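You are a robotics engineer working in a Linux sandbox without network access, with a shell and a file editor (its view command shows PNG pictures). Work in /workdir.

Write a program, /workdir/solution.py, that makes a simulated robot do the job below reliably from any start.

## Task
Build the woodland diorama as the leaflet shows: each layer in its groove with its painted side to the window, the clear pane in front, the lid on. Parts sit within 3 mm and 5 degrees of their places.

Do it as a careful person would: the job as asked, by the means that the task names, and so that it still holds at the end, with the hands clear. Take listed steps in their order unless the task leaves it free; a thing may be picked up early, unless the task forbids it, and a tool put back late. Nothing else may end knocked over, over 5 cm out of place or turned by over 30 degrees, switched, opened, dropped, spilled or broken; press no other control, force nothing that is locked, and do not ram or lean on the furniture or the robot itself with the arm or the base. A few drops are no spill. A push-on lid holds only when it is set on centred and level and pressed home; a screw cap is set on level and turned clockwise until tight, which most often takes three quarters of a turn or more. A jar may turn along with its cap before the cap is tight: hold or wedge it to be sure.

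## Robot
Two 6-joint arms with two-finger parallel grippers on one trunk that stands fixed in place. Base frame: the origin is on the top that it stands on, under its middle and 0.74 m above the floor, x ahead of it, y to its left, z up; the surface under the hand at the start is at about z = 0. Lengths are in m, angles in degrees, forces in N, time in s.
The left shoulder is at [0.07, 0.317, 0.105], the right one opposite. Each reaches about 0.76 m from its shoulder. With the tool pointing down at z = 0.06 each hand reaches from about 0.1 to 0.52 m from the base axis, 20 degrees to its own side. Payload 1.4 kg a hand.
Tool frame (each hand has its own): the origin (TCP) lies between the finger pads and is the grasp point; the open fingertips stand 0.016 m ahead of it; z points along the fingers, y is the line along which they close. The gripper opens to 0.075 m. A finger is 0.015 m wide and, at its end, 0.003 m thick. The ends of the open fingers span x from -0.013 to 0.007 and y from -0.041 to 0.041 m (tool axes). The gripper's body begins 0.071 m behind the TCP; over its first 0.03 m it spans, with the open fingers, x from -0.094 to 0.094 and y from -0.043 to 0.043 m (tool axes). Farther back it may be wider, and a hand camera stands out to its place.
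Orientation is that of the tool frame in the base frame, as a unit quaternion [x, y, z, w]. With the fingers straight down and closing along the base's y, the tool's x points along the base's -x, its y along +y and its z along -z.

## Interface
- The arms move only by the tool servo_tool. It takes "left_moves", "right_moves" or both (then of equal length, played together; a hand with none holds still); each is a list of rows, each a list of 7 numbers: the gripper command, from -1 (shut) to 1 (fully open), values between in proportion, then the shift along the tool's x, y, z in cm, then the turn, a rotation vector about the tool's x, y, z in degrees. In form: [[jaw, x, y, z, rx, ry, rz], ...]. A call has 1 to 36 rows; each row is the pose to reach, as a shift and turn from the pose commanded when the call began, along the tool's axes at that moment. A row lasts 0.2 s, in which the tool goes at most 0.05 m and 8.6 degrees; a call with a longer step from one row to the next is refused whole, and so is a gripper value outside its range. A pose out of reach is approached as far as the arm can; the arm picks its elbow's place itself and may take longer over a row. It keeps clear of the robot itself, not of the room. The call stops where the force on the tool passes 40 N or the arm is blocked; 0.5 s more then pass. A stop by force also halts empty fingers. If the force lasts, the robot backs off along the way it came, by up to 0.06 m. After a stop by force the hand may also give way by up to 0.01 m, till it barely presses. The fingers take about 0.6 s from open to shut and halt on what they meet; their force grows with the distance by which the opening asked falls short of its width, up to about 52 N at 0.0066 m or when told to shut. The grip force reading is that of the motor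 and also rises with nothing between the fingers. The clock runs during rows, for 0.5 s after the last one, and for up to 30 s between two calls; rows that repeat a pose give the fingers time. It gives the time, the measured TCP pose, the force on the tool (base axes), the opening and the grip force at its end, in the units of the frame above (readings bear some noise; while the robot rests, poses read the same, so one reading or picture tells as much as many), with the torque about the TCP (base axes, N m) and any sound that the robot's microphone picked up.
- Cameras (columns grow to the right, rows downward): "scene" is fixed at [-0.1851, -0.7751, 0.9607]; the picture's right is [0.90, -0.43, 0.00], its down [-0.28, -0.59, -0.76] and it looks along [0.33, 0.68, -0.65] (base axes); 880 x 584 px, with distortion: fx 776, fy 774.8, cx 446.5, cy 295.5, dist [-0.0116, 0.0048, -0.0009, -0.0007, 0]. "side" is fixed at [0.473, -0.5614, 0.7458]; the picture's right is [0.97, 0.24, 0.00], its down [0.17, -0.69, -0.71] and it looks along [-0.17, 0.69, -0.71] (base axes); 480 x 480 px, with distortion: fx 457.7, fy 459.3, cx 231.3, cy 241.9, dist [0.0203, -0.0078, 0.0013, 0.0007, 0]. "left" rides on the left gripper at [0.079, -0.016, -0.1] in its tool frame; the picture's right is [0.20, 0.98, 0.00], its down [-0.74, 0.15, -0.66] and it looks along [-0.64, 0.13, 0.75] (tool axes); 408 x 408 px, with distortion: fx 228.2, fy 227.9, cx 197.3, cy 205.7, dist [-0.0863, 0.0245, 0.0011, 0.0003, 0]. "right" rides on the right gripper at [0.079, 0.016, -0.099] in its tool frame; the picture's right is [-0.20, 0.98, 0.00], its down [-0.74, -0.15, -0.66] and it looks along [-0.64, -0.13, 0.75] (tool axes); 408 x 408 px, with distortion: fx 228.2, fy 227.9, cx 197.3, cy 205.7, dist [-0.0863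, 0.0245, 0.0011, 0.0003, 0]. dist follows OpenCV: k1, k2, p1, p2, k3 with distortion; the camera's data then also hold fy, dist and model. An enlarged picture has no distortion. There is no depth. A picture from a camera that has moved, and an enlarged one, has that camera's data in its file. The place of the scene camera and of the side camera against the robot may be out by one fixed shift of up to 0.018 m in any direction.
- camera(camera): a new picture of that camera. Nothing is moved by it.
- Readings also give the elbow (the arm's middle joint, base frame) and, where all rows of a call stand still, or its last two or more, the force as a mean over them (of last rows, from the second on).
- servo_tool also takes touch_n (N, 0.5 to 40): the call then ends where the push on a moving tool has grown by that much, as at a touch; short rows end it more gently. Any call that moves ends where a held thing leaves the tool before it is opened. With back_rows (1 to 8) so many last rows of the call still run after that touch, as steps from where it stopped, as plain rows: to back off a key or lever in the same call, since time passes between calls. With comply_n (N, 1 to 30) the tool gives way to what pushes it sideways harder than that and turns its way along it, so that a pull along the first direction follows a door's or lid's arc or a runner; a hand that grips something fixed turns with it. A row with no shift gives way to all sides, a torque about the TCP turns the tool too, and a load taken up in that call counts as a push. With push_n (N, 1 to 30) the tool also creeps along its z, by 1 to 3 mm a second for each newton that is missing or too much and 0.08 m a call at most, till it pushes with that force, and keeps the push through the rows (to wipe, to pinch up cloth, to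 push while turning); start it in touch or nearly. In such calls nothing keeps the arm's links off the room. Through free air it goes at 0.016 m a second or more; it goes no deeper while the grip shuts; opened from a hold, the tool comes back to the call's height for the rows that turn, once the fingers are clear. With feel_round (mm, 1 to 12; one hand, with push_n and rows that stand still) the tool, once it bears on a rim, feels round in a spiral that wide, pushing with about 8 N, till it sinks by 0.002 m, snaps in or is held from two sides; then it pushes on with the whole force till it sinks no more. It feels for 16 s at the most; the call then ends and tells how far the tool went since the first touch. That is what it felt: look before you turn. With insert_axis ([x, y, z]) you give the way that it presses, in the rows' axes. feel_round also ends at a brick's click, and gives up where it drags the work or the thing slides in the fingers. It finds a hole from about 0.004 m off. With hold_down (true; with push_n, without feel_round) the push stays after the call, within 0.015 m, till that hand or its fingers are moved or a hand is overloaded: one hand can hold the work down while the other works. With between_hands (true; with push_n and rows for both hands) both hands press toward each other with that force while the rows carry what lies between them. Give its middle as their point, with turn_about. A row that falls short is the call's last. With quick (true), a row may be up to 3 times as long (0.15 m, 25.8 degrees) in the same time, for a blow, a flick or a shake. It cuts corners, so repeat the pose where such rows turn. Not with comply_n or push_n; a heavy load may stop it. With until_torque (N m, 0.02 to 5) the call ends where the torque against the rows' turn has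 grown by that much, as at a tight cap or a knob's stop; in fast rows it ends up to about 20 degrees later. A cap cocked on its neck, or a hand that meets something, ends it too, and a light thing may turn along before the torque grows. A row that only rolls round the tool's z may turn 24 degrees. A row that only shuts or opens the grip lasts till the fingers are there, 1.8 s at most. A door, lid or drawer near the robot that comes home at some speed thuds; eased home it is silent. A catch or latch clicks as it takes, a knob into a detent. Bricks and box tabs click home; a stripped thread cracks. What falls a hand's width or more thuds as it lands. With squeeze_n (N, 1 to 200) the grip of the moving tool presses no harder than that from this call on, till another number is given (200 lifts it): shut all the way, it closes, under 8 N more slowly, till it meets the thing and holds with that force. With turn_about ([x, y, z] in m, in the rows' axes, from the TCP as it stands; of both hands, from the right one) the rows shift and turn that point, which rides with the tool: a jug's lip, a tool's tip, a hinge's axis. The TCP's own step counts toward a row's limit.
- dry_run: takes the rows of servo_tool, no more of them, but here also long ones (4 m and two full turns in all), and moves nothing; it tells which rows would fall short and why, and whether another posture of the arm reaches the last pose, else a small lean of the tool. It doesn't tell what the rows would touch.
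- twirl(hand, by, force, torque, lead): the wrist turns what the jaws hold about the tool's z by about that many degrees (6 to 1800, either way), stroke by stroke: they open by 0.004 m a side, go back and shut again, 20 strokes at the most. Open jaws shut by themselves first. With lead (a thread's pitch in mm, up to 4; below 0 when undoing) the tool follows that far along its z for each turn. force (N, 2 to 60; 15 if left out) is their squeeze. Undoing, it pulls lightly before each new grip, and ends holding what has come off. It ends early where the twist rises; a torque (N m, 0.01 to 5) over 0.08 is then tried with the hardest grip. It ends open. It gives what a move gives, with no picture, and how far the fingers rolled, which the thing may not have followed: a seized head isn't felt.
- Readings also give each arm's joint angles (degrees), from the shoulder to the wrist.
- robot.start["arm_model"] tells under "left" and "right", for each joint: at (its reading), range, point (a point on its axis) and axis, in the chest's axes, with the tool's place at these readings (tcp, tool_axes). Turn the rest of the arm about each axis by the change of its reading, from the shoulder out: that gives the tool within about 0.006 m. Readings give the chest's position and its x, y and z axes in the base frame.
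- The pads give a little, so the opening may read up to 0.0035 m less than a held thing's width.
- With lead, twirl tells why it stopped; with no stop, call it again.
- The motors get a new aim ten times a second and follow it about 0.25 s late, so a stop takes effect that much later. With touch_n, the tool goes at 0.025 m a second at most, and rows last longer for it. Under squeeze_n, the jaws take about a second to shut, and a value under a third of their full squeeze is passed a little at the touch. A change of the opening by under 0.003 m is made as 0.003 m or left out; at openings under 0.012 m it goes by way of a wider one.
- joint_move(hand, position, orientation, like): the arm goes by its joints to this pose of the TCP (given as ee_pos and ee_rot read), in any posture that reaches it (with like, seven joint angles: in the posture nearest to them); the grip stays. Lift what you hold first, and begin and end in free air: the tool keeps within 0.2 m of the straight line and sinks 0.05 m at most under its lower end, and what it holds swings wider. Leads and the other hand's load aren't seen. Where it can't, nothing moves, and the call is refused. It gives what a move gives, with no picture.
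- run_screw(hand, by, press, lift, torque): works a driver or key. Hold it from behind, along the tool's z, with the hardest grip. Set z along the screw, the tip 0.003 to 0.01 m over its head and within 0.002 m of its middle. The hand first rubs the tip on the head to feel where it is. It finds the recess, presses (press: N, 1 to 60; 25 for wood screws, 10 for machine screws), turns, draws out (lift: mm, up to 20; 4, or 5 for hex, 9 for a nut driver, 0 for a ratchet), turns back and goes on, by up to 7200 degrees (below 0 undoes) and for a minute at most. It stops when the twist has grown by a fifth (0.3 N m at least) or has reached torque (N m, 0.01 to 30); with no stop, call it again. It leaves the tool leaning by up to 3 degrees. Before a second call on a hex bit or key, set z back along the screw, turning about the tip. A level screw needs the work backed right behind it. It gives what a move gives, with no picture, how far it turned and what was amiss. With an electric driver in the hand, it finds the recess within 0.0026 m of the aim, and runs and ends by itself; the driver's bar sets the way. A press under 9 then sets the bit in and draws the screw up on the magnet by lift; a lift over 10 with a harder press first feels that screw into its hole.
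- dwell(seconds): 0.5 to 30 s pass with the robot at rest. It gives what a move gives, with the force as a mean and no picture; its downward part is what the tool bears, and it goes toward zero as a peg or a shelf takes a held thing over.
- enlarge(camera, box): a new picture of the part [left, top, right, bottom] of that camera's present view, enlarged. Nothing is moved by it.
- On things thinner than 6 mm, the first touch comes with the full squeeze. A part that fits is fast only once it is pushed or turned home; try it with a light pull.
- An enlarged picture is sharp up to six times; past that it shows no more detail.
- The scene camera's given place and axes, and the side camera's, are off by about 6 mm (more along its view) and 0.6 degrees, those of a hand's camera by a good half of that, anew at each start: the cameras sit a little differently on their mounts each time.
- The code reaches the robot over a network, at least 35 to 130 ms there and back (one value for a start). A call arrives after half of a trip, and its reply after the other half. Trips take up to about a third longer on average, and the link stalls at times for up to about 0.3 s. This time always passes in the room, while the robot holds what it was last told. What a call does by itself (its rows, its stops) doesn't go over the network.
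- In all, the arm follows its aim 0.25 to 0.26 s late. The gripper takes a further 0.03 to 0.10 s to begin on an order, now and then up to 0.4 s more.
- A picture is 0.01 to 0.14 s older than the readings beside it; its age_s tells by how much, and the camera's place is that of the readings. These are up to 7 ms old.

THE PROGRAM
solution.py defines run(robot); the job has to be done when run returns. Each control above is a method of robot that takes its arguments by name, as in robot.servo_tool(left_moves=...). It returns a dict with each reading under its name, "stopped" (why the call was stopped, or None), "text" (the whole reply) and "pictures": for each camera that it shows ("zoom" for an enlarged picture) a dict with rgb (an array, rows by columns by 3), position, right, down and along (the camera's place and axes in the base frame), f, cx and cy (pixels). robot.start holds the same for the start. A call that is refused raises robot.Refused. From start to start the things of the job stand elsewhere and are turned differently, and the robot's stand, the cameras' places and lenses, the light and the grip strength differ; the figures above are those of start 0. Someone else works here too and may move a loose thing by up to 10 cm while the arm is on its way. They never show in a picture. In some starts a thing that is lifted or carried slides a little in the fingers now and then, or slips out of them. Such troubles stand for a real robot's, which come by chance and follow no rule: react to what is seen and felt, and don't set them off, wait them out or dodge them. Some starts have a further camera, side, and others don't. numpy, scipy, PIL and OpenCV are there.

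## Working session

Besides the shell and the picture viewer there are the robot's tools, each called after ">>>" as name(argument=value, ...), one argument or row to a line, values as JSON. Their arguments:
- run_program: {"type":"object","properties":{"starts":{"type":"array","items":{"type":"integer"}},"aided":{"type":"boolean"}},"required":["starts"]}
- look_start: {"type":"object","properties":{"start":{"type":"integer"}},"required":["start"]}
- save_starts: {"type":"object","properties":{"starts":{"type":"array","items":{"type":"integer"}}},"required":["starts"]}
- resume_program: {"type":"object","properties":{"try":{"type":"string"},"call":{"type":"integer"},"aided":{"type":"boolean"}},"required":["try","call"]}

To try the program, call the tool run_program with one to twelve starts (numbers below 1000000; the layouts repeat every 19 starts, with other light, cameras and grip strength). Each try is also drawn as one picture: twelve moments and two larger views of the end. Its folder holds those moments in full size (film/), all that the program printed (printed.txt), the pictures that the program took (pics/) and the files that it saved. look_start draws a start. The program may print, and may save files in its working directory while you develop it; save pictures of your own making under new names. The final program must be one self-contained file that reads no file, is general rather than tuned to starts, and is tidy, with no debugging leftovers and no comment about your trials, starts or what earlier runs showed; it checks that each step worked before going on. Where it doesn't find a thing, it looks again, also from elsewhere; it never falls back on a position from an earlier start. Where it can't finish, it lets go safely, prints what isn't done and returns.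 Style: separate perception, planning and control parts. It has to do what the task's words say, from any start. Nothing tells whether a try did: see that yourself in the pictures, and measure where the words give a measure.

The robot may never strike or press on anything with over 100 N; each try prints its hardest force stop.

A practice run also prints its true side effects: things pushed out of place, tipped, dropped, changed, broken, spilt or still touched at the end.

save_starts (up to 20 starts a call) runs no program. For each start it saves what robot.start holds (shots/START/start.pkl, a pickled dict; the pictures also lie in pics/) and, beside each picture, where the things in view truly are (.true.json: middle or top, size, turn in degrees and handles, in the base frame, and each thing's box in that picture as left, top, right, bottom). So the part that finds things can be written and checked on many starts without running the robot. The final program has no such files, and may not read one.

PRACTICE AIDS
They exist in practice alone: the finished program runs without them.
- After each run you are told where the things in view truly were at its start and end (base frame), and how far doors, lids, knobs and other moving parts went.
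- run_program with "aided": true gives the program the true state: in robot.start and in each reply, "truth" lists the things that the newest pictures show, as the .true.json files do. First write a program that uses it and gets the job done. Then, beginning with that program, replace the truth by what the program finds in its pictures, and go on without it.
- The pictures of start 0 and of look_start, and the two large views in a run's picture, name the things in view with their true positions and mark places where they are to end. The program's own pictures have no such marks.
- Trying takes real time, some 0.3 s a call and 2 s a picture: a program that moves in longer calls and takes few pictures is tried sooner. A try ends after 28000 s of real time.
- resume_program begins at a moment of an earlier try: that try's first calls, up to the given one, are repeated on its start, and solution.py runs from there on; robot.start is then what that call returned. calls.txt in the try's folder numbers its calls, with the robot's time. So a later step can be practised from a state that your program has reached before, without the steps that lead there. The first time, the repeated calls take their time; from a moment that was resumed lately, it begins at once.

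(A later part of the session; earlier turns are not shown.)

```bash
cd /workdir && cat src/h_*.py
```

```text
# ======================================================================
# Planning: keeping clear, and paths
# ======================================================================

PATH_CLEARANCE, TRACK_CLEARANCE = 0.022, 0.001


def raised(swivel):
    """A posture high above everything."""
    return np.array([swivel, -10.0, 85, 70, 0, 0])


def ball_gaps(some, others):
    """The least gap between two sets of balls, or stacks of such sets."""
    a, b = some[..., :3], np.swapaxes(others[..., :3], -1, -2)
    squares = np.square(a).sum(-1)[..., None] + np.square(b).sum(-2)[..., None, :] - 2 * a @ b
    return (np.sqrt(squares.clip(0)) - some[..., 3:] - others[..., None, :, 3]).min((-1, -2))


@lru_cache(maxsize=None)
def part_balls(name):
    """Balls that fill the main block of a part."""
    middle, half = MODELS[name].blocks[0]
    radius = half.min()
    grid = corners(*(np.linspace(radius - size, size - radius, int(np.ceil((size - radius) / 0.009)) + 1)
                     for size in half))
    return move_balls(middle, np.c_[grid, np.full(len(grid), radius)])


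def room_blocks(world):
    """The table, walls just beyond all that is known to be in the room, and the space where missing things may stand."""
    points = np.concatenate([[(0.5, 0, 0), *ARM_FOOT.values()]] + [
        apply(world.pose(name), MODELS[name].bounds) for name in world.riders(None)])
    sides = np.concatenate([points[:, 1:2] + both(0.14)] + [
        view.pose[1:2, 3:] + both(0.11 * (name in HANDS)) for name, view in world.cameras.items()])
    far, left, right = points[:, 0].max(), sides.max(), sides.min()
    blocks = [block(both(2), both(2), (-1, 0)), block((far, 2), both(2), both(2)),
              block(both(2), (left, 2), both(2)), block(both(2), (-2, right), both(2))]
    if world.missing:
        blocks.append(block((0.2, 2), both(2), (0, POST_TOP)))
    return blocks


class Space:
    """The room that one arm has, with its fingers at some opening."""

    def __init__(self, world, hand, opening, without=(), partner=None):
        """Things, or the other hand, named in without do not count; partner stands in for the other arm."""
        self.world, self.hand, self.gripper = world, hand, gripper_balls(hand, opening)
        held = world.riders(hand)
        self.load = np.concatenate([np.zeros((0, 4))] + [
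            move_balls(world.relative(name, hand), part_balls(name)) for name in held if name not in without])
        blocks = room_blocks(world) + [(world.pose(name) @ middle, half) for name in world.things
                                       if name not in without and name not in held
                                       for middle, half in MODELS[name].blocks]
        into = inverse(np.array([middle for middle, _ in blocks]))
        self.turns = into[:, :3, :3].transpose(1, 0, 2).reshape(-1, 3).astype(np.float32)
        self.shifts = into[:, :3, 3].T.reshape(-1, 1).astype(np.float32)
        self.halves = np.array([half for _, half in blocks]).T.reshape(-1, 1).astype(np.float32)
        if partner is None:
            other = OTHER[hand]
            partner = move_balls(pose(ARM_FOOT[other]), FOOT_BALLS) if other in without else world.robot_balls(other)
        self.balls = np.concatenate([POLE_BALLS, partner])

    def block_gaps(self, balls):
        centres = balls[..., :3].reshape(-1, 3).T.astype(np.float32)
        beyond = (np.abs(self.turns @ centres + self.shifts) - self.halves).clip(0)
        squares = np.square(beyond).reshape(3, -1, centres.shape[1]).sum(0).min(0)
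        return (np.sqrt(squares).reshape(balls.shape[:-1]) - balls[..., 3]).min(-1)

    def clearance(self, joints):
        carried = np.concatenate([self.gripper, self.load])
        upper, fore, tool = arm_balls(self.hand, joints, carried)
        moving = np.concatenate([upper[..., len(FOOT_BALLS) + 1:, :], fore, tool], -2)
        outer = tool[..., np.linalg.norm(carried[:, :3] - WRIST_IN_TOOL, axis=1) > 0.125, :]
        own = np.minimum(ball_gaps(tool, upper) + 0.005, ball_gaps(outer, fore) + 0.02)
        return np.min([self.block_gaps(moving), ball_gaps(moving, self.balls), own], 0)

    def margin(self, joints):
        return joint_margin(joints - self.world.bend(self.hand, joints))

    def path(self, start, goal):
        """Postures to go through by straight moves of the joints. Near a tight end, less room will do."""
        ends = np.array([start, goal])
        end_clearance, end_margin = self.clearance(ends), self.margin(ends).min()

        def free(a, b):
            joints = np.linspace(a, b, int(np.abs((b - a) * [1, 1, 1, 0.6, 0.5, 0.3]).sum() / 2) + 2)
            for part in joints[1::4], np.delete(joints, np.s_[1::4], 0):
                from_ends = np.linalg.norm(part[:, None] - ends, axis=2)
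                needed = (end_clearance - 0.002 + room * from_ends / 50).min(1).clip(None, room)
                if self.margin(part).min() < min(2, end_margin - 0.5) or (self.clearance(part) < needed).any():
                    return False
            return True

        for room in PATH_CLEARANCE, PATH_CLEARANCE / 2:
            for share, back in product((0, 0.3, 0.6, 1), (0, 8, 16)):
                a, b = (end + share * (raised(end[0]) - end) - back * np.eye(6)[1] for end in ends)
                if free(start, a) and free(b, goal) and free(a, b):
                    return shortened([start, a, b, goal], free)
            path = grow_trees(start, goal, free)
            if path:
                return shortened(path, free)
        raise Trouble(f"the {self.hand} arm has no free path")


def grow_trees(start, goal, free):
    """Join two postures by growing a random tree of paths from each."""
    trees = [[start]], [[goal]]
    known = np.array([start, goal, raised(start[0])])

    def nearest(tree, target):
        return tree[np.linalg.norm([branch[-1] for branch in tree] - target, axis=1).argmin()]

    for attempt in range(2000):
        room = 20 + attempt / 25
        target = RANDOM.uniform(np.maximum(known.min(0) - room, JOINT_LOW), np.minimum(known.max(0) + room, JOINT_HIGH))
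        branch = nearest(trees[attempt % 2], target)
        new = branch[-1] + unit(target - branch[-1]) * RANDOM.choice((4, 10, 20, 40))
        if free(branch[-1], new):
            trees[attempt % 2].append(branch + [new])
            facing = nearest(trees[1 - attempt % 2], new)
            if free(new, facing[-1]):
                path = branch + [new] + facing[::-1]
                return path[::-1] if attempt % 2 else path
    return None


def shortened(path, free):
    kept, index = [path[0]], 0
    while index < len(path) - 1:
        index = next((k for k in range(len(path) - 1, index + 1, -1) if free(path[index], path[k])), index + 1)
        kept.append(path[index])
    return kept


# ======================================================================
# Planning: grips, the tracks along which parts are lifted and set in,
# and passing a layer from hand to hand
# ======================================================================

# tools: poses of the tool on the part.
Grips = namedtuple("Grips", "tools costs")
# wide, narrow: openings for taking and letting go. lifting, seating: heights above the stand or the
# seat, with the lean that is possible there; at the last three the part is free.
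Handling = namedtuple("Handling", "grips width wide narrow lifting seating releases")
BACK_OFF, HANDOVER_COST, BARRED = 0.045, 7.0, 1e6


def layer_grips():
    """Pinches near an edge, with the tool tilted in the layer's plane."""
    depth, found = 0.012, []
    edges = [(shift(z=LAYER_HEIGHT), (0, 0.025, 0.048), range(-45, 66, 5)),
             (turn("y", 180), (0, 0.04), range(-45, 46, 15))]
    edges += [(shift(side * LAYER_HALF, 0, 0.087) @ turn("y", side * 90), (0,), range(-60, 61, 10)) for side in both(1)]
    for edge, offsets, tilts in edges:
        for offset, flip, tilt in product(sorted({way * size for size in offsets for way in both(1)}), (0, 180), tilts):
            tool = edge @ shift(offset, 0, -depth) @ turn("z", flip) @ turn("y", 180 + tilt) @ shift(z=-PINCH)
            found.append((tool, 30 * abs(offset) + (tilt / 50) ** 2))
    return Grips(*map(np.array, zip(*found)))


def lid_grips():
    """Pinches on the knob that keep the gripper off the rest of the lid."""
    yaws, tilts = np.array(list(product(range(0, 360, 15), range(-60, 61, 5)))).T
    tools = shift(z=KNOB_MIDDLE) @ turn("z", yaws) @ turn("y", 180 + tilts) @ shift(z=-PINCH)
    balls = move_balls(tools, gripper_balls("left", 2 * KNOB_RADIUS))
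    clear = (balls[..., 2] - balls[..., 3]).min(1) > LID_HEIGHT + 0.004
    return Grips(tools[clear], (tilts[clear] / 30) ** 2)


LAYER_HANDLING = Handling(
    layer_grips(), 2 * LAYER_FACE, wide=0.036, narrow=0.013, releases=(0.002, 0.007, 0.013, 0.02),
    lifting=[(0, 0), (0.016, 0), (0.022, 3), (0.029, 9), (0.039, 15), (0.05, 18)],
    seating=[(0.04, 1), (0.06, 2.5), (0.071, 5.5), (0.08, 9), (0.088, 12), (0.102, 18), (0.115, 24)])
LID_HANDLING = Handling(
    lid_grips(), 2 * KNOB_RADIUS, wide=0.06, narrow=0.05, releases=(-0.002,),
    lifting=[(0, 0), (0.01, 0), (0.018, 0), (0.025, 2), (0.035, 5), (0.05, 10)],
    seating=[(0.008, 0), (0.016, 0), (0.024, 0), (0.031, 1), (0.04, 3), (0.05, 6)])


def handling_of(name):
    return LID_HANDLING if name == "lid" else LAYER_HANDLING


def rising_tracks(hand, name, base, profile):
    """Ways for a part to rise from a pose, each with a cost.

    The wrist cannot point straight down far above the table, so the part may lean: about its
    length as far as the profile (heights and angles) lets it, and higher up about the wrist's axis.
    """
    heights, angles = np.array(profile, float).T
    across = unit(np.cross(base[:3, 3] - ARM_FOOT[hand], UP))
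    along = base[:3, 0] * np.sign(base[:3, 0] @ across)
    filling = part_balls(name)[:, :3] @ base[:3, :3].T
    ways = [(share, share * angles[:, None] * along) for share in (0, 0.33, 0.66, 1)]
    ways += [(share, share * (angles[:, None] - 12).clip(0) * across) for share in (0.5, 1.1)]
    for share, turns in ways:
        leans = pose(rotation=Rotation.from_rotvec(turns, degrees=True).as_matrix())
        dip = filling[:, 2].min() - apply(leans, filling)[..., 2].min(1)
        yield pose(base[:3, 3] + (heights + dip)[:, None] * UP) @ leans @ pose(rotation=base[:3, :3]), 2 * share


def track_costs(space, track, tools, least_margin):
    """For each grip, how awkward it is to take a part along a track."""
    joints = solve_joints(space.hand, track[None] @ tools[:, None])
    margin, clearance = space.margin(joints).min(1), np.full(len(tools), -1.0)
    for index in np.nonzero(margin > least_margin)[0]:
        clearance[index] = space.clearance(joints[index, [0, 1, -3, -1]]).min()
    costs = (8 - margin).clip(0) / 2.5 + (0.005 - clearance).clip(0) * 800
    return np.where(clearance > TRACK_CLEARANCE, costs, BARRED)


def best_tracks(space, name, options, tools, least_margin):
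    """For each grip, the cheapest of some tracks and its cost."""
    costs, tracks = np.full(len(tools), BARRED), [None] * len(tools)
    for track, extra in sorted(options, key=lambda option: option[1]):
        hopeful = np.nonzero(costs > extra + 0.3)[0]
        if len(hopeful) and space.block_gaps(move_balls(track[-3:], part_balls(name))).min() > 0.002:
            for index, cost in zip(hopeful, extra + track_costs(space, track, tools[hopeful], least_margin)):
                if cost < costs[index]:
                    costs[index], tracks[index] = cost, track
    return costs, tracks


def lifting_tracks(world, hand, name, tools, least_margin=2.5):
    """Tracks that lift a part above its neighbours or, failing that, just out of its stand."""
    handling, base = handling_of(name), world.pose(name)
    space = Space(world, hand, handling.wide, (name, OTHER[hand]))
    crowded = any(gap(base, world.pose(other))[0] < 0.1 for other in LAYERS if other != name and other in world.things)
    options = [(track, cost + 3 * crowded) for track, cost in rising_tracks(hand, name, base, handling.lifting)]
    if crowded:
        options += rising_tracks(hand, name, base, handling.lifting + [(0.075, 20), (0.1, 25), (0.122, 30)])
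    return best_tracks(space, name, options, tools, least_margin)


def seating_tracks(world, hand, name, tools, least_margin=2.5):
    """Tracks from where a part is let go, at or a little above its seat, to the air above the case."""
    handling, seat = handling_of(name), world.pose("case") @ SEATS[name]
    space = Space(world, hand, handling.narrow, (name, OTHER[hand]))
    options = [(track, 1.5 * cost + 150 * release) for release in handling.releases
               for track, cost in rising_tracks(hand, name, seat, [(release, 0)] + handling.seating)]
    return best_tracks(space, name, options, tools, least_margin)


def lifting_track(world, hand, name, tool):
    """The tool's poses for lifting a part with a chosen grip."""
    track = lifting_tracks(world, hand, name, tool[None], -1)[1][0]
    if track is None:
        raise Trouble(f"the {name} is out of reach")
    return track @ tool


def seating_track(world, hand, name, tool):
    """The tool's poses for seating a part with a chosen grip, from the last to the first, or None."""
    track = seating_tracks(world, hand, name, tool[None], 0.5)[1][0]
    return None if track is None else track @ tool


@lru_cache(maxsize=None)
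def meeting_places():
    """Poses for a layer between the arms, and each hand's joint margin there with each grip."""
    count = 1200
    x, y, z, yaw, lean, swing = RANDOM.uniform((0.2, -0.15, 0.2, -140, -10, -70), (0.45, 0.15, 0.42, -40, 110, 70),
                                               (count, 6)).T
    places = on_table(x, y, yaw, z) @ turn("x", lean) @ turn("y", swing) @ shift(z=-LAYER_HEIGHT / 2)
    return places, {hand: np.array([joint_margin(solve_joints(hand, places @ tool))
                                    for tool in LAYER_HANDLING.grips.tools]) for hand in HANDS}


def gripper_shadows(tools):
    """The cells of a layer's plane that the gripper sweeps, with some room, on its way to each grip."""
    cell, size = 0.005, 150
    shadows = np.zeros((len(tools), size, size), np.uint8)
    balls = np.unique(np.r_[gripper_balls("left", 0.0), [(*WRIST_IN_TOOL, 0.06)]] * [1, 0, 1, 1], axis=0)
    for shadow, tool in zip(shadows, tools):
        for x, _, z, radius in move_balls(tool @ shift(z=[0, -BACK_OFF / 2, -BACK_OFF]), balls).reshape(-1, 4) / cell:
            cv2.circle(shadow, (round(x + size / 2), round(z + size / 2)), round(radius + 1.6), 1, -1)
    return shadows.reshape(len(tools), -1).astype(np.float32)


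@lru_cache(maxsize=None)
def grip_shadows():
    return gripper_shadows(LAYER_HANDLING.grips.tools)


@lru_cache(maxsize=None)
def passing_costs(giver):
    """The cost of passing a layer from each grip of one hand to each grip of the other."""
    margins = meeting_places()[1]
    shared = (margins[giver] > 12).astype(np.float32) @ (margins[OTHER[giver]] > 12).T
    apart = grip_shadows() @ grip_shadows().T == 0
    return np.where(apart & (shared >= 8), HANDOVER_COST + 20 / (shared + 1), BARRED)


def finishing_costs(seating, handovers):
    """For each hand and grip, the cost of seating a layer with at most so many handovers."""
    costs = seating
    for _ in range(handovers):
        costs = {hand: np.minimum(seating[hand],
                                  (passing_costs(hand) + LAYER_HANDLING.grips.costs + costs[OTHER[hand]]).min(1))
                 for hand in HANDS}
    return costs


def choose_grip(world, name):
    """The hand that should pick a part up, and the tool's pose on the part."""
    grips = handling_of(name).grips
    lifting = {hand: lifting_tracks(world, hand, name, grips.tools)[0] + grips.costs for hand in HANDS}
    seating = {hand: seating_tracks(world, hand, name, grips.tools)[0] for hand in HANDS}
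    costs = np.array([lifting[hand] + seating[hand] for hand in HANDS])
    if name in LAYERS and costs.min() > HANDOVER_COST:
        finishing = finishing_costs(seating, 2)
        costs = np.array([lifting[hand] + finishing[hand] for hand in HANDS])
    if costs.min() >= BARRED:
        raise Trouble(f"no grip takes the {name} to its place")
    hand, index = np.unravel_index(costs.argmin(), costs.shape)
    return HANDS[hand], grips.tools[index]


def plan_handover(world, giver, name):
    """Where the giver should hold a layer out, and the other hand's grip on it."""
    taker, grips, handling = OTHER[giver], LAYER_HANDLING.grips, LAYER_HANDLING
    holding = world.relative(giver, name)
    seating = {hand: seating_tracks(world, hand, name, grips.tools)[0] for hand in HANDS}
    costs = finishing_costs(seating, 1)[taker] + grips.costs
    costs += grip_shadows() @ gripper_shadows([holding])[0] / 4
    places, margins = meeting_places()
    giving = solve_joints(giver, places @ holding)
    giver_space = Space(world, giver, handling.wide, [taker])
    for index in np.argsort(costs)[:20]:
        ease = np.minimum(margins[taker][index], joint_margin(giving)).clip(None, 20)
        ease = np.where(ease > 8, ease + 10 * places[:, 2, 2], -BARRED)
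        for place in np.argsort(-ease)[:12]:
            if costs[index] >= BARRED or ease[place] <= -BARRED:
                break
            taking = solve_joints(taker, places[place] @ grips.tools[index] @ shift(z=[0, -BACK_OFF]))
            leaving = solve_joints(giver, places[place] @ holding @ shift(z=[0, -BACK_OFF]))
            partner = np.concatenate(arm_balls(giver, giving[place], giver_space.gripper))
            taker_space = Space(world, taker, handling.wide, [name], partner)
            if (min(joint_margin(taking).min(), joint_margin(leaving).min()) > 6
                    and giver_space.clearance(leaving).min() > 0.03 and taker_space.clearance(taking).min() > 0.01):
                return places[place], grips.tools[index]
    raise Trouble(f"the {name} cannot be passed to the other hand")


# ======================================================================
# Planning: where a hand's camera should look from
# ======================================================================

def skeleton(hand, joints):
    """A few points along an arm."""
    shoulder, elbow, pitch, _, tool = arm_frames(hand, joints)
    return np.concatenate([apply(shoulder, [(0, 0, 0.16), (0, 0, UPPER_ARM)]), apply(elbow, [(0.12, 0, FOREARM_RISE)]),
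                           apply(pitch, [(0, 0, 0), (WRIST_LINK, 0, 0.05)]), apply(tool, [(0, 0, -0.1), (0, 0, -0.02)])], -2)


@lru_cache(maxsize=None)
def sample_postures(hand):
    joints = RANDOM.uniform((-100, -70, 40, 0, -70, -110), (100, 40, 165, 82, 70, 110), (40000, 6))
    return joints[(joint_margin(joints) > 6) & (tool_pose(hand, joints)[:, 2, 3] > 0.14)]


def viewpoint(world, hand, points, liking, partner_postures=()):
    """A posture from which a hand's camera sees some points.

    liking rates the directions from the points to the camera. The other arm is about to go
    through partner_postures, and will be in the last of them while the camera looks.
    """
    other, view = OTHER[hand], world.cameras[hand]
    joints = np.r_[[world.joints(hand)], sample_postures(hand)]
    cameras = tool_pose(hand, joints) @ world.mount(hand)
    pixels = view.pixels((points - cameras[:, None, :3, 3]) @ cameras[:, :3, :3])
    shown = view.holds(pixels, 15) & (pixels[..., 1] < 0.7 * view.size[1])
    away = cameras[:, :3, 3] - points.mean(0)
    stops = np.array([world.joints(other), *partner_postures])
    passing = np.concatenate([stops] + [np.linspace(a, b, 6) for a, b in zip(stops, stops[1:])])
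    room = cKDTree(skeleton(other, passing).reshape(-1, 3)).query(skeleton(hand, joints))[0].min(1)
    merit = (liking(unit(away)) - 4 * np.abs(np.linalg.norm(away, axis=1) - 0.3) - 60 * (0.19 - room).clip(0)
             - np.linalg.norm(joints - joints[0], axis=1) / 400)
    merit[0] += 0.3
    partner = np.concatenate(arm_balls(other, stops, gripper_balls(other, 0.03)[::2]), -2)
    space = Space(world, hand, FULL_OPENING, partner=partner.reshape(-1, 4))
    best, best_merit = None, -np.inf
    for index in np.argsort(-merit - 4 * shown.mean(1)):
        if merit[index] + 4 * shown[index].mean() <= best_merit:
            break
        eye = cameras[index, :3, 3]
        balls = np.concatenate([partner[-1], POLE_BALLS, *arm_balls(hand, joints[index], space.gripper)])
        total = merit[index] + 4 * (shown[index] & ~behind_balls(points - eye, balls - (*eye, 0))).mean()
        if total > best_merit and space.clearance(joints[index]) > (0.032 if index else PATH_CLEARANCE):
            best, best_merit = joints[index], total
    if best is None:
        raise Trouble(f"the {hand} hand has nowhere to look from")
    return best
```

```bash
cd /workdir && cat src/i_*.py src/j_*.py; cat dev/debug.py dev/common.py dev/sub.py
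```

```text
# ======================================================================
# Control: moving the arms so that their true poses are the wanted ones
# ======================================================================

# How far a joint trails its command while it moves, and at most while it sticks.
JOINT_FRICTION = np.array([0.05, 0.18, 0.1, 0.38, 0.42, 0.5])
JOINT_STICTION = np.array([0.3, 0.5, 0.6, 0.8, 0.8, 0.8])
BRISK, CAREFUL, GENTLE = (0.04, 7.0), (0.015, 4.0), (0.005, 1.5)


class Stopped(Trouble):
    """The robot ended a move early."""


class Arms:
    def __init__(self, robot, world):
        self.robot, self.world, self.readings = robot, world, robot.start
        self.aim = {hand: read_pose(robot.start, hand) for hand in HANDS}
        self.jaw = dict.fromkeys(HANDS, 1.0)
        self.trim = {hand: np.zeros(6) for hand in HANDS}

    def send(self, hand, aims, **options):
        """Command a row for each of some poses."""
        for first in range(0, len(aims), 36):
            batch = np.array(aims[first:first + 36])
            twists = pose_to_twist(inverse(self.aim[hand]) @ batch)
            rows = np.c_[np.full(len(batch), self.jaw[hand]), 100 * twists[:, :3], np.degrees(twists[:, 3:])]
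            try:
                self.readings = self.robot.servo_tool(**{hand + "_moves": rows.tolist()}, **options)
            except self.robot.Refused as refusal:
                raise Trouble(f"a move of the {hand} arm was refused: {refusal}") from None
            self.world.note_readings(self.readings)
            self.aim[hand] = batch[-1]
            if self.readings["stopped"]:
                self.aim[hand], self.trim[hand] = read_pose(self.readings, hand), np.zeros(6)
                raise Stopped(f"the {hand} arm was stopped: {self.readings['stopped']}")

    def strain(self, hand):
        """How far something holds the soft arm off its command."""
        return gap(self.aim[hand], read_pose(self.readings, hand))[0]

    def follow(self, hand, path, pace, **options):
        """Go through true postures; pace is the longest shift and turn of a row."""
        path = np.array([self.world.motors[hand], *self.world.motors_for(hand, np.array(path))])
        dense = np.concatenate([np.linspace(a, b, 30, endpoint=False) for a, b in zip(path, path[1:])] + [path[-1:]])
        tools = tool_pose(hand, dense)
        effort = np.r_[0, np.cumsum(np.max(np.transpose(gap(tools[:-1], tools[1:])) / pace, 1) + 1e-6)]
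        ease = np.minimum.reduce([np.full(len(effort), 1.0), 0.35 + effort / 2, 0.25 + (effort[-1] - effort) / 2])
        clock = np.r_[0, np.cumsum(np.diff(effort) / ease[1:])]
        ticks = np.linspace(0, clock[-1], int(clock[-1]) + 2)
        motors = np.array([np.interp(ticks, clock, joint) for joint in dense.T]).T
        lead = JOINT_FRICTION * np.tanh(np.diff(motors, axis=0) / 0.04)
        aims = list(tool_pose(hand, (motors[1:] + lead + self.trim[hand]).clip(JOINT_LOW, JOINT_HIGH)))
        bridge = int(max(np.divide(gap(self.aim[hand], aims[0]), BRISK))) + 1
        lead_in = [blend(self.aim[hand], aims[0], k / bridge) for k in range(1, bridge)]
        self.send(hand, lead_in + aims + aims[-1:] * 2, **options)

    def travel(self, hand, joints):
        """Go to a posture by a path that keeps clear of everything."""
        self.trim[hand] = np.zeros(6)
        if not np.allclose(joints, self.world.joints(hand)):
            space = Space(self.world, hand, self.world.opening[hand])
            self.follow(hand, space.path(self.world.joints(hand), joints)[1:], BRISK)

    def glide(self, hand, tools, pace, **options):
        """Take the tool through some poses in straight lines."""
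        tools = [self.world.pose(hand), *tools]
        steps = [blend(a, b, share) for a, b in zip(tools, tools[1:]) for share in (0.25, 0.5, 0.75, 1)]
        self.follow(hand, solve_joints(hand, np.array(steps)), pace, **options)

    def settle(self, hand, tool, points=((0, 0, 0),)):
        """Work against friction and load until some points, in the tool's frame, are in place. Gives their miss."""
        wanted = self.world.motors_for(hand, solve_joints(hand, tool))
        for gain in 0.8, 0.6, 0.5, 0.5, 0:
            miss = np.linalg.norm(apply(tool, points) - apply(self.world.pose(hand), points), axis=1).max()
            lag = solve_joints(hand, self.aim[hand]) - self.world.motors[hand]
            self.trim[hand] = lag - lag.clip(-JOINT_STICTION, JOINT_STICTION)
            if miss < 0.0023 - 0.0015 * gain or not gain:
                return miss
            motors = self.world.motors[hand] + lag + (gain * (wanted - self.world.motors[hand])).clip(-2, 2)
            self.send(hand, [tool_pose(hand, motors.clip(JOINT_LOW, JOINT_HIGH))] * 3)

    def open_to(self, hand, opening):
        self.jaw[hand], self.trim[hand] = 2 * opening / FULL_OPENING - 1, np.zeros(6)
        self.send(hand, [self.aim[hand]] * 2)


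# ======================================================================
# Control: the job, step by step
# ======================================================================

ATTEMPTS, MOST_STRAIN = 7, 0.007
NUDGED = spread((2, 2, 0), (0, 0, 1))


class Job:
    def __init__(self, robot):
        self.world = World(robot.start)
        self.eyes, self.arms = Eyes(robot, self.world), Arms(robot, self.world)
        self.done = []

    def outline(self, name, at=None):
        return apply(self.world.pose(name) if at is None else at, MODELS[name].bounds)

    def nearest_hand(self, name):
        return "left" if self.world.pose(name)[1, 3] > 0 else "right"

    def cameras(self, first):
        return [first, OTHER[first], *self.eyes.fixed]

    def survey(self):
        """Find everything. Seeing it from several postures also tells how the arms are bent."""
        world, eyes, arms = self.world, self.eyes, self.arms
        for camera in eyes.fixed:
            eyes.take_in(world.cameras[camera])
        for hand in HANDS:
            above = solve_joints(hand, shift(z=0.025) @ world.pose(hand))
            arms.follow(hand, [above, raised(above[0])], BRISK)
        for camera in eyes.fixed:
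            eyes.take_in(eyes.whole(camera))
        for y, hand in product((0.2, 0.45, 0.0), HANDS):
            if world.missing or "leaflet" not in world.things:
                patch = corners((0.2, 0.45), SIDE[hand] * y + np.array(both(0.1)), (0, 0.1))
                arms.travel(hand, viewpoint(world, hand, patch, lambda ways: 2 * ways[:, 2]))
                eyes.take_in(eyes.whole(hand))
        if world.missing:
            raise Trouble("not found: " + ", ".join(world.missing))
        glimpses = []
        for hand in HANDS:
            for name in sorted(["case", *SLOTS], key=lambda name: -SIDE[hand] * world.pose(name)[1, 3])[:2]:
                self.point_camera(hand, name)
                view = eyes.whole(hand)
                eyes.take_in(view, name)
                glimpses.append((view, copy.deepcopy(world)))
        for camera, name in product(eyes.fixed, SLOTS):
            if eyes.marks_in_view(camera, name) > 4 * FEWEST_MARKS:
                view = eyes.close_up(camera, [name] + world.riders(name))
                if eyes.measure(view, name):
                    glimpses.append((view, copy.deepcopy(world)))
        eyes.name_layers(glimpses)

    def point_camera(self, hand, name, slant=0.8):
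        world = self.world
        wanted = unit(UP - slant * world.pose(name)[:3, 1])
        points = np.concatenate([self.outline(part) for part in [name] + world.riders(name)])
        self.arms.travel(hand, viewpoint(world, hand, points, lambda ways: 3 * ways @ wanted))

    def views_of(self, name):
        """Pictures from the cameras as they stand, then from elsewhere."""
        world, eyes, near = self.world, self.eyes, self.nearest_hand(name)
        yield from map(eyes.whole, [*eyes.fixed, near, OTHER[near]])
        for slant, hand in product((0.8, 0.1), (near, OTHER[near])):
            if world.riders(hand):
                self.arms.travel(hand, raised(SIDE[hand] * 20))
            else:
                self.point_camera(hand, name, slant)
            yield from map(eyes.whole, [hand, *eyes.fixed])

    def locate(self, name):
        """Make sure where a thing stands, and search for it if it was moved."""
        self.world.doubt(name, NUDGED)
        if not self.eyes.look([name], self.cameras(self.nearest_hand(name)), fewest_marks=5 * FEWEST_MARKS)[0]:
            self.world.missing.add(name)
            if not any(self.eyes.search(view, name) for view in self.views_of(name)):
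                raise Trouble(f"the {name} is not to be found")

    def holder(self, name):
        parent = self.world.things[name].parent
        return parent if parent in HANDS else None

    def holds(self, hand, name):
        short = handling_of(name).width - self.arms.readings[hand + "_width"]
        return -0.003 < short < 0.0037 and self.arms.readings[hand + "_width"] > 0.0015

    def post_watcher(self, hand, name, tool, postures=()):
        """Put the other hand out of the way, where its camera will see the part go into the case."""
        world = self.world
        entry = world.pose("case") @ SEATS[name] @ shift(z=handling_of(name).seating[-3][0])
        points = np.r_[self.outline(name, entry), self.outline("case")[1::2]]
        track, front = seating_track(world, hand, name, tool), -entry[:3, 1]
        postures = [*postures, *(() if track is None else solve_joints(hand, track[[-1, 0, -3]]))]
        self.arms.travel(OTHER[hand], viewpoint(world, OTHER[hand], points,
                                                lambda ways: 3 * (ways @ front).clip(None, 0.65), postures))

    def close_on(self, hand, name):
        """Shut the fingers on a part, and make sure that it is between them."""
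        world = self.world
        before = world.relative(name, hand)
        self.arms.open_to(hand, 0.0)
        if not self.holds(hand, name):
            raise Trouble(f"the fingers missed the {name}")
        if name == "lid":
            knob = apply(before, (0, 0, KNOB_MIDDLE))
            world.put(name, hand, shift(y=-knob[1]) @ before, spread(2, 3))
        else:
            normal = before[:3, 1]
            flat = twist_to_pose(np.r_[0, 0, 0, np.cross(normal, (0, np.sign(normal[1]), 0))]) @ before
            world.put(name, hand, shift(y=-flat[1, 3]) @ flat, spread((2, 0.3, 2), (0.3, 1, 0.4)))

    def confirm(self, names, cameras, wanted=1):
        for name, seen in zip(names, self.eyes.look(names, cameras, wanted)):
            if not seen:
                raise Trouble(f"the {name} is not where it was expected")

    def pick(self, name):
        """Take a part from its stand. If that fails, the part is left there and the hand withdraws."""
        world, arms, handling = self.world, self.arms, handling_of(name)
        hand, tool = choose_grip(world, name)
        stand, free = world.things[name], len(handling.lifting) - 1
        group = [stand.parent, name] if stand.parent else [name]
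        track = lifting_track(world, hand, name, tool)
        self.post_watcher(hand, name, tool, solve_joints(hand, track[[0, -1]]))
        arms.open_to(hand, handling.wide)
        arms.travel(hand, solve_joints(hand, track[free]))
        world.doubt(group[0], NUDGED)
        self.confirm(group, self.cameras(hand))
        track = lifting_track(world, hand, name, tool)
        try:
            arms.glide(hand, track[free::-1], CAREFUL)
            self.confirm(group, self.cameras(hand))
            track = lifting_track(world, hand, name, tool)
            arms.settle(hand, track[0])
            self.close_on(hand, name)
            arms.glide(hand, track[1:4], GENTLE)
            if arms.strain(hand) > MOST_STRAIN:
                arms.glide(hand, track[2::-1], GENTLE)
                raise Trouble(f"the {name} sticks in its stand")
        except Trouble:
            arms.open_to(hand, handling.wide)
            if self.holder(name):
                world.put(name, *stand, IN_SLOT)
            arms.glide(hand, track[3:free + 1], CAREFUL)
            raise
        arms.glide(hand, track[4:], CAREFUL)

    def watch(self, name, cameras, beside=(), wanted=2):
        """Measure a held part, which may have slid in the fingers, and the things beside it."""
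        self.world.doubt_grip(name)
        self.confirm([*beside, name], cameras, wanted)

    def hand_over(self, name):
        """Pass a layer to the other hand, in the air between the arms."""
        world, arms, giver, wide = self.world, self.arms, self.holder(name), LAYER_HANDLING.wide
        taker = OTHER[giver]
        place, tool = plan_handover(world, giver, name)
        arms.open_to(taker, wide)
        arms.travel(taker, raised(SIDE[taker] * 10))
        arms.travel(giver, solve_joints(giver, place @ world.relative(giver, name)))
        arms.travel(taker, solve_joints(taker, place @ tool @ shift(z=-BACK_OFF)))
        self.watch(name, self.cameras(giver), wanted=3)
        try:
            arms.glide(taker, world.pose(name) @ tool @ shift(z=[-BACK_OFF, 0]), CAREFUL)
            self.watch(name, self.cameras(giver))
            arms.settle(taker, world.pose(name) @ tool)
            self.close_on(taker, name)
        finally:
            empty = OTHER[self.holder(name)]
            arms.open_to(empty, wide)
            arms.glide(empty, [world.pose(empty) @ shift(z=-BACK_OFF)], CAREFUL)
        arms.travel(giver, raised(SIDE[giver] * 10))

    def way_in(self, hand, name):
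        track = seating_track(self.world, hand, name, self.world.relative(hand, name))
        if track is None:
            raise Trouble(f"this grip does not take the {name} to its place")
        return track

    def off_seat(self, name):
        """How far the part's lower corners are from their places, in the case's axes."""
        feet = MODELS[name].feet
        return apply(self.world.relative(name, "case"), feet) - apply(SEATS[name], feet)

    def seat(self, name):
        """Lower a held part into its place under the cameras, and let go."""
        world, arms, hand, handling = self.world, self.arms, self.holder(name), handling_of(name)
        cameras = self.cameras(OTHER[hand])
        self.post_watcher(hand, name, world.relative(hand, name))
        arms.travel(hand, solve_joints(hand, self.way_in(hand, name)[-1]))
        self.post_watcher(hand, name, world.relative(hand, name))
        world.doubt("case", NUDGED)
        self.watch(name, cameras, ["case"])
        arms.glide(hand, self.way_in(hand, name)[:-4:-1], GENTLE)
        try:
            track = self.way_in(hand, name)
            self.watch(name, cameras, ["case"])
            track = self.way_in(hand, name)
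            arms.settle(hand, track[-3], apply(world.relative(name, hand), MODELS[name].feet))
            arms.glide(hand, track[-4:-6:-1], GENTLE)
            self.watch(name, cameras, ["case"])
            if (np.abs(self.off_seat(name)) > (0.004, 0.003, handling.seating[-4][0] - 0.003)).any():
                raise Trouble(f"the {name} caught on the rim")
            track = self.way_in(hand, name)
        except Trouble:
            arms.glide(hand, track[-3:], CAREFUL)
            raise
        arms.glide(hand, track[-6::-1], GENTLE)
        arms.open_to(hand, handling.narrow)
        world.put(name, "case", SEATS[name], spread((0.7, 0.5, 5), (0.5, 1, 0.3)))
        arms.glide(hand, track[1:3], CAREFUL)

    def check_seated(self, name):
        self.confirm(["case", name], [*HANDS, *self.eyes.fixed], 2)
        if np.abs(self.off_seat(name)).max() > 0.0028:
            raise Trouble(f"the {name} is not home")

    def take_stock(self, name):
        """After some trouble, find out anew where things are."""
        hand = self.holder(name)
        if hand and not self.holds(hand, name):
            raise SystemError("dropped")
        for thing in self.world.riders(None):
            if thing == "case" or thing == self.world.things[name].parent:
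                self.locate(thing)

    def install(self, name):
        world = self.world
        if world.things[name].parent not in ("case", *HANDS):
            self.pick(name)
        for _ in range(2):
            hand = self.holder(name)
            if hand and name in LAYERS and seating_track(world, hand, name, world.relative(hand, name)) is None:
                self.hand_over(name)
        if self.holder(name):
            self.seat(name)
        self.check_seated(name)

    def build(self):
        self.survey()
        for name in SEATS:
            for attempt in range(ATTEMPTS):
                try:
                    if attempt:
                        self.take_stock(name)
                    self.install(name)
                    self.done.append(name)
                    break
                except Trouble as trouble:
                    print(f"Setback: {trouble}.")
            else:
                raise Trouble(f"the {name} could not be put in place")
        for hand in HANDS:
            self.arms.travel(hand, raised(SIDE[hand] * 10))


def run(robot):
    Job(robot).build()


# ---- debug harness (development only)
import pickle, time, traceback, builtins
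np.set_printoptions(precision=1, suppress=True, linewidth=200)
_LOG=[]; _T0=time.time(); _J={'notes':[]}; _F=open('debug.txt','w')
def print(*a):
    builtins.print(*a,file=_F,flush=True)
    if str(a[0]).startswith(('Setback','Not done','Gave')): _J['notes'].append(str(a[0]).replace('Setback: ','').replace('the ','')[:60])
def _tw(m): return np.round(pose_to_twist(m)*[1000,1000,1000,57.3,57.3,57.3],1)+0.0
def _wrap(cls,name,after=None,before=None):
    f=getattr(cls,name,None)
    if f is None: return
    def g(self,*a,**k):
        if before: before(self,*a,**k)
        r=f(self,*a,**k)
        if after: after(self,r,*a,**k)
        return r
    setattr(cls,name,g)
_views={}
def _fit(w,f,view,name,*a,**k):
    if not hasattr(view,'_d'): view._d=dict(camera=view.camera,cast=view.cast,jpg=cv2.imencode('.jpg',view.rgb,[1,92,cv2.IMWRITE_JPEG_SAMPLING_FACTOR,cv2.IMWRITE_JPEG_SAMPLING_FACTOR_444])[1],pose=view.pose,focal=view.focal,centre=view.centre,dist=view.dist)
    st=RANDOM.bit_generator.state
    c=w.sight(view,name).colour_match(f.pose) if f.count else []
    RANDOM.bit_generator.state=st
    print(f'    fit#{len(_LOG)} {view.camera} {name} {f.score:.2f} n{f.count} c{np.mean(c) if len(c) else -1:.2f}/{len(c)}',_tw(inverse(w.in_camera(view.camera,name)())@f.pose))
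    _LOG.append(dict(view=view._d,name=name,fit=tuple(f),world=_snap(w),call=_J['n']))
def _snap(w): return dict(mean=w.mean.copy(),cov=w.cov.astype(np.float32),places=dict(w.places),things={k:tuple(v) for k,v in w.things.items()},missing=set(w.missing),motors=dict(w.motors),opening=dict(w.opening),mounts=w.mounts)
_wrap(World,'fit',_fit)
_wrap(Job,'__init__',lambda j,r,*a:_J.update(j=j))
_ALL=[c for c in list(globals().values()) if isinstance(c,type) and c.__name__ in('Job','Scout','Hands','Builder')]
for _c in _ALL:
  for _n in ('survey','pick','seat','hand_over','take_stock','press_home','locate','set_down','stand_up','check_seated','find_part','pick_up','finish'):
    _wrap(_c,_n,before=lambda j,*a,_n=_n,**k:print(f'{_n} {[x for x in a if isinstance(x,str)]} t={j.arms.readings["time_s"]} real={time.time()-_T0:.0f} call={_J["n"]}'))
  _wrap(_c,'watch',lambda j,r,name,*a,**k:print('  off seat',_tw(inverse(SEATS[name])@j.world.relative(name,'case')),'in hand',_tw(twist_to_pose(j.world.value(name)))))
  def _grip(j,r,hand,name):
    t=j.world.relative(hand,name); print('  grip',hand,'pinch',apply(t,[0,0,PINCH])*1000,'z',t[:3,2].round(2).tolist(),'w',j.arms.readings[hand+'_width'],j.arms.readings[hand+'_grasp_force'])
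  _wrap(_c,'close_on',_grip)
  _wrap(_c,'check_seated',lambda j,r,name:(print('  SEATED',name,_tw(inverse(SEATS[name])@j.world.relative(name,'case')))))
  _wrap(_c,'survey',lambda j,r:[print('  ',n,t.parent,_tw(j.world.relative(n,t.parent))) for n,t in j.world.things.items()])
_wrap(Arms,'settle',lambda s,r,*a,**k:print(f'  settled {r*1000:.1f} in',_J['n']-_J['s']),lambda *a,**k:_J.update(s=_J['n']))
class _Spy:
    def __init__(s,r): s._r=r; _J['n']=0; _J['calls']=[]
    def __getattr__(s,n):
        f=getattr(s._r,n)
        if n in('start','Refused'): return f
        def g(**k):
            z=f(**k); _J['n']+=1
            if n=='servo_tool':
                h='left' if 'left_moves' in k else 'right'; a=_J['j'].arms; row=np.array(k[h+'_moves'][-1]); aim=a.aim[h]@twist_to_pose(np.r_[row[1:4]/100,np.radians(row[4:])])
                print(f'      call{_J["n"]} {h} rows{len(k[h+"_moves"])} lag',solve_joints(h,aim)-solve_joints(h,read_pose(z,h)),f'strain {gap(aim,read_pose(z,h))[0]*1000:.1f}','F',z[h+'_ft_force'],'w',z[h+'_width'],z['stopped'] or '')
                extra=[l for l in z['text'].split('\n') if not l.startswith(('left_','right_','chest','time_s','truth')) and l.strip() and 'joints allow' not in l]
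                if extra: print('      TEXT',' / '.join(extra)[:400])
                _J['calls'].append((k,aim,{a:b for a,b in z.items() if a not in('pictures','text')},_J['n']))
            if z.get('truth') and z.get('pictures'): _J.setdefault('truth',[]).append((_J['n'],z['truth']))
            return z
        return g
_run=run
def run(robot):
    try: _run(_Spy(robot))
    except Exception as e: print(traceback.format_exc()[-900:]); _J['notes'].append('EXC '+repr(e)[:100])
    w=_J['j'].world
    for h in HANDS: print(h,*[f'{k} {np.round(w.value((h,k)),2).tolist()}' for k in ('offset','sag','slack')],_tw(twist_to_pose(w.value((h,'mount')))))
    pickle.dump(dict(log=_LOG,calls=_J['calls'],truth=_J.get('truth'),end=_snap(w),start={k:v for k,v in robot.start.items()}),open('log.pkl','wb'))
    builtins.print(f'done={len(_J["j"].done)} real={time.time()-_T0:.0f} cpu={time.process_time():.0f} calls={_J["n"]}',' | '.join(_J['notes'])[-500:])
import sys,glob,json,pickle,os
def load_src(g,upto=None):
    for f in sorted(glob.glob('/workdir/src/*.py')):
        exec(compile(open(f).read(),f,'exec'),g)
        if upto and os.path.basename(f).startswith(upto): break
load_src(globals())
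np.set_printoptions(precision=4,suppress=True,linewidth=170)
def truth(s):
    T={}
    for f in glob.glob(f'/workdir/shots/{s%19}/pics/*.true.json'):
        for t in json.load(open(f))['things']: T[t['name']]=t
    return T
def tpose(t): return on_table(t['centre'][0],t['centre'][1],t['yaw'])
def start(s): return pickle.load(open(f'/workdir/shots/{s}/start.pkl','rb'))
def loadlog(run): return pickle.load(open(glob.glob(f'/workdir/runs/{run}*/log.pkl')[0],'rb'))
def sheet(ims,cols,out='/workdir/v/a.png',size=None,labels=None):
    ims=[np.ascontiguousarray(i) for i in ims]
    if size: ims=[cv2.resize(i,(int(i.shape[1]*size/i.shape[0]),size),interpolation=cv2.INTER_AREA if i.shape[0]>size else cv2.INTER_CUBIC) for i in ims]
    h=max(i.shape[0] for i in ims); w=max(i.shape[1] for i in ims); rows=-(-len(ims)//cols)
    S=np.zeros((rows*h,cols*w,3),np.uint8)
    for k,i in enumerate(ims):
        i=i.copy(); cv2.putText(i,str(labels[k] if labels else k),(4,16),0,0.55,(255,0,255),2)
        S[k//cols*h:k//cols*h+i.shape[0],k%cols*w:k%cols*w+i.shape[1]]=i
    cv2.imwrite(out,S[:,:,::-1])
def overlay(view,items,k=2):
    im=cv2.resize((255*(view.rgb/255.)**.8).astype(np.uint8),None,fx=k,fy=k,interpolation=cv2.INTER_CUBIC)
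    for px,al,w in items:
        for p,a,c in zip(px,al,w):
            p=(p+.5)*k-.5
            if np.abs(p).max()>1e4: continue
            cv2.line(im,tuple(((p-2*a)*16).astype(int).tolist()),tuple(((p+2*a)*16).astype(int).tolist()),(0,255,0) if c>.5 else (255,0,0),1,cv2.LINE_AA,4)
    return im
def restore(L,snap):
    w=World(L['start']); w.mean=snap['mean'].copy(); w.cov=snap['cov'].astype(float); w.places=dict(snap['places']); w.things={k:Thing(*v) for k,v in snap['things'].items()}
    w.motors=dict(snap['motors']); w.opening=dict(snap['opening']); w.missing=set(snap.get('missing',())); return w
def logview(d):
    p=d['pose']; return View(d['camera'],dict(rgb=cv2.imdecode(d['jpg'],1),right=p[:3,0],down=p[:3,1],along=p[:3,2],position=p[:3,3],f=d['focal'][0],fy=d['focal'][1],cx=d['centre'][0],cy=d['centre'][1],dist=d['dist']),d['cast'])
def drawfit(w,view,name,P,k=1):
    e=Edges(w.sight(view,name),P,np.diag(MODEL_ERROR**2))
    if e.count<8: return overlay(view,[],k)
    e.settle(np.zeros((1,6)),np.zeros(6),np.diag(MODEL_ERROR**-2.)*100)
    return overlay(view,[(e.pixels,e.along,e.sure)],k)
def sub(f,a,b):
    import glob
    f=glob.glob('/workdir/src/'+f+'*')[0] if '/' not in f else f
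    s=open(f).read(); assert s.count(a)==1,(f,a,s.count(a)); open(f,'w').write(s.replace(a,b))
```

```bash
cd /workdir && ls runs runs/013_start95 runs/013_start95/film runs/013_start103/film; tail -25 runs/013_start103/debug.txt | cut -c1-220; tail -5 runs/013_start103/calls.txt
```

```text
runs:
002_start12
002_start18
003_start3
004_start12
004_start5
005_start15
006_start7
008_start3
009_start12
009_start3
010_start2
010_start3
011_start0
011_start2
012_start2
013_start100
013_start101
013_start102
013_start103
013_start104
013_start105
013_start95
013_start96

runs/013_start103/film:
00_0s.png
01_14s.png
02_23s.png
03_41s.png
04_47s.png
05_59s.png
06_66s.png
07_79s.png
08_87s.png
09_98s.png
10_104s.png
11_110s.png

runs/013_start95:
calls.txt
debug.txt
film
film.png
log.pkl
pics
printed.txt
solution.py

runs/013_start95/film:
00_0s.png
01_29s.png
02_55s.png
03_80s.png
04_114s.png
05_142s.png
06_169s.png
07_215s.png
08_270s.png
09_337s.png
10_397s.png
11_480s.png
hand_over ['purple layer'] t=102.4 real=126 call=54
      call55 right rows2 lag [-0.2  0.2 -0.2 -0.1  0.3  0.2] strain 1.4 F [0.0, 0.1, 0.8] w 0.036 
      call56 right rows18 lag [ 0.   0.1 -0.1  0.4 -0.5 -0.4] strain 2.4 F [-0.9, 0.3, -1.5] w 0.036 
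      call57 left rows22 lag [-64.8   4.4  13.7 -24.7 -35.6 -65.3] strain 420.5 F [0.4, 0.2, -0.2] w 0.0 stopped in row 5 (left hand): the held thing left the tool; the commanded pose is now the measured one
      TEXT stopped in row 5 (left hand): the held thing left the tool; the commanded pose is now the measured one
Setback: the left arm was stopped: stopped in row 5 (left hand): the held thing left the tool; the commanded pose is now the measured one.
take_stock ['purple layer'] t=109.8 real=134 call=57
Traceback (most recent call last):
  File "solution.py", line 1777, in run
    try: _run(_Spy(robot))
         ~~~~^^^^^^^^^^^^^
  File "solution.py", line 1717, in run
    Job(robot).build()
    ~~~~~~~~~~~~~~~~^^
  File "solution.py", line 1704, in build
    self.take_stock(name)
    ~~~~~~~~~~~~~~~^^^^^^
  File "solution.py", line 1733, in g
    r=f(self,*a,**k)
  File "solution.py", line 1681, in take_stock
    raise SystemError("dropped")
SystemError: dropped

left offset [-0.3, 0.67, -1.86, 1.2, -1.49, 3.65] sag [0.0, -0.03, 0.25, -0.32, -0.06, 0.01] slack [0.0, 0.01, -0.02, 0.05, 0.17, 0.14] [-0.4 -2.  -8.8 -0.2 -0.5 -0.1]
right offset [-0.8, 0.37, -0.26, 3.09, -0.69, -0.13] sag [0.0, 0.06, 0.01, 0.34, 0.23, -0.0] slack [0.0, 0.01, -0.0, 0.12, 0.52, -0.04] [-2.   1.8  4.  -0.5  0.1  0.1]
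53 100.6 s servo_tool
54 102.4 s servo_tool
55 104.0 s servo_tool
56 108.3 s servo_tool
57 109.8 s servo_tool
```

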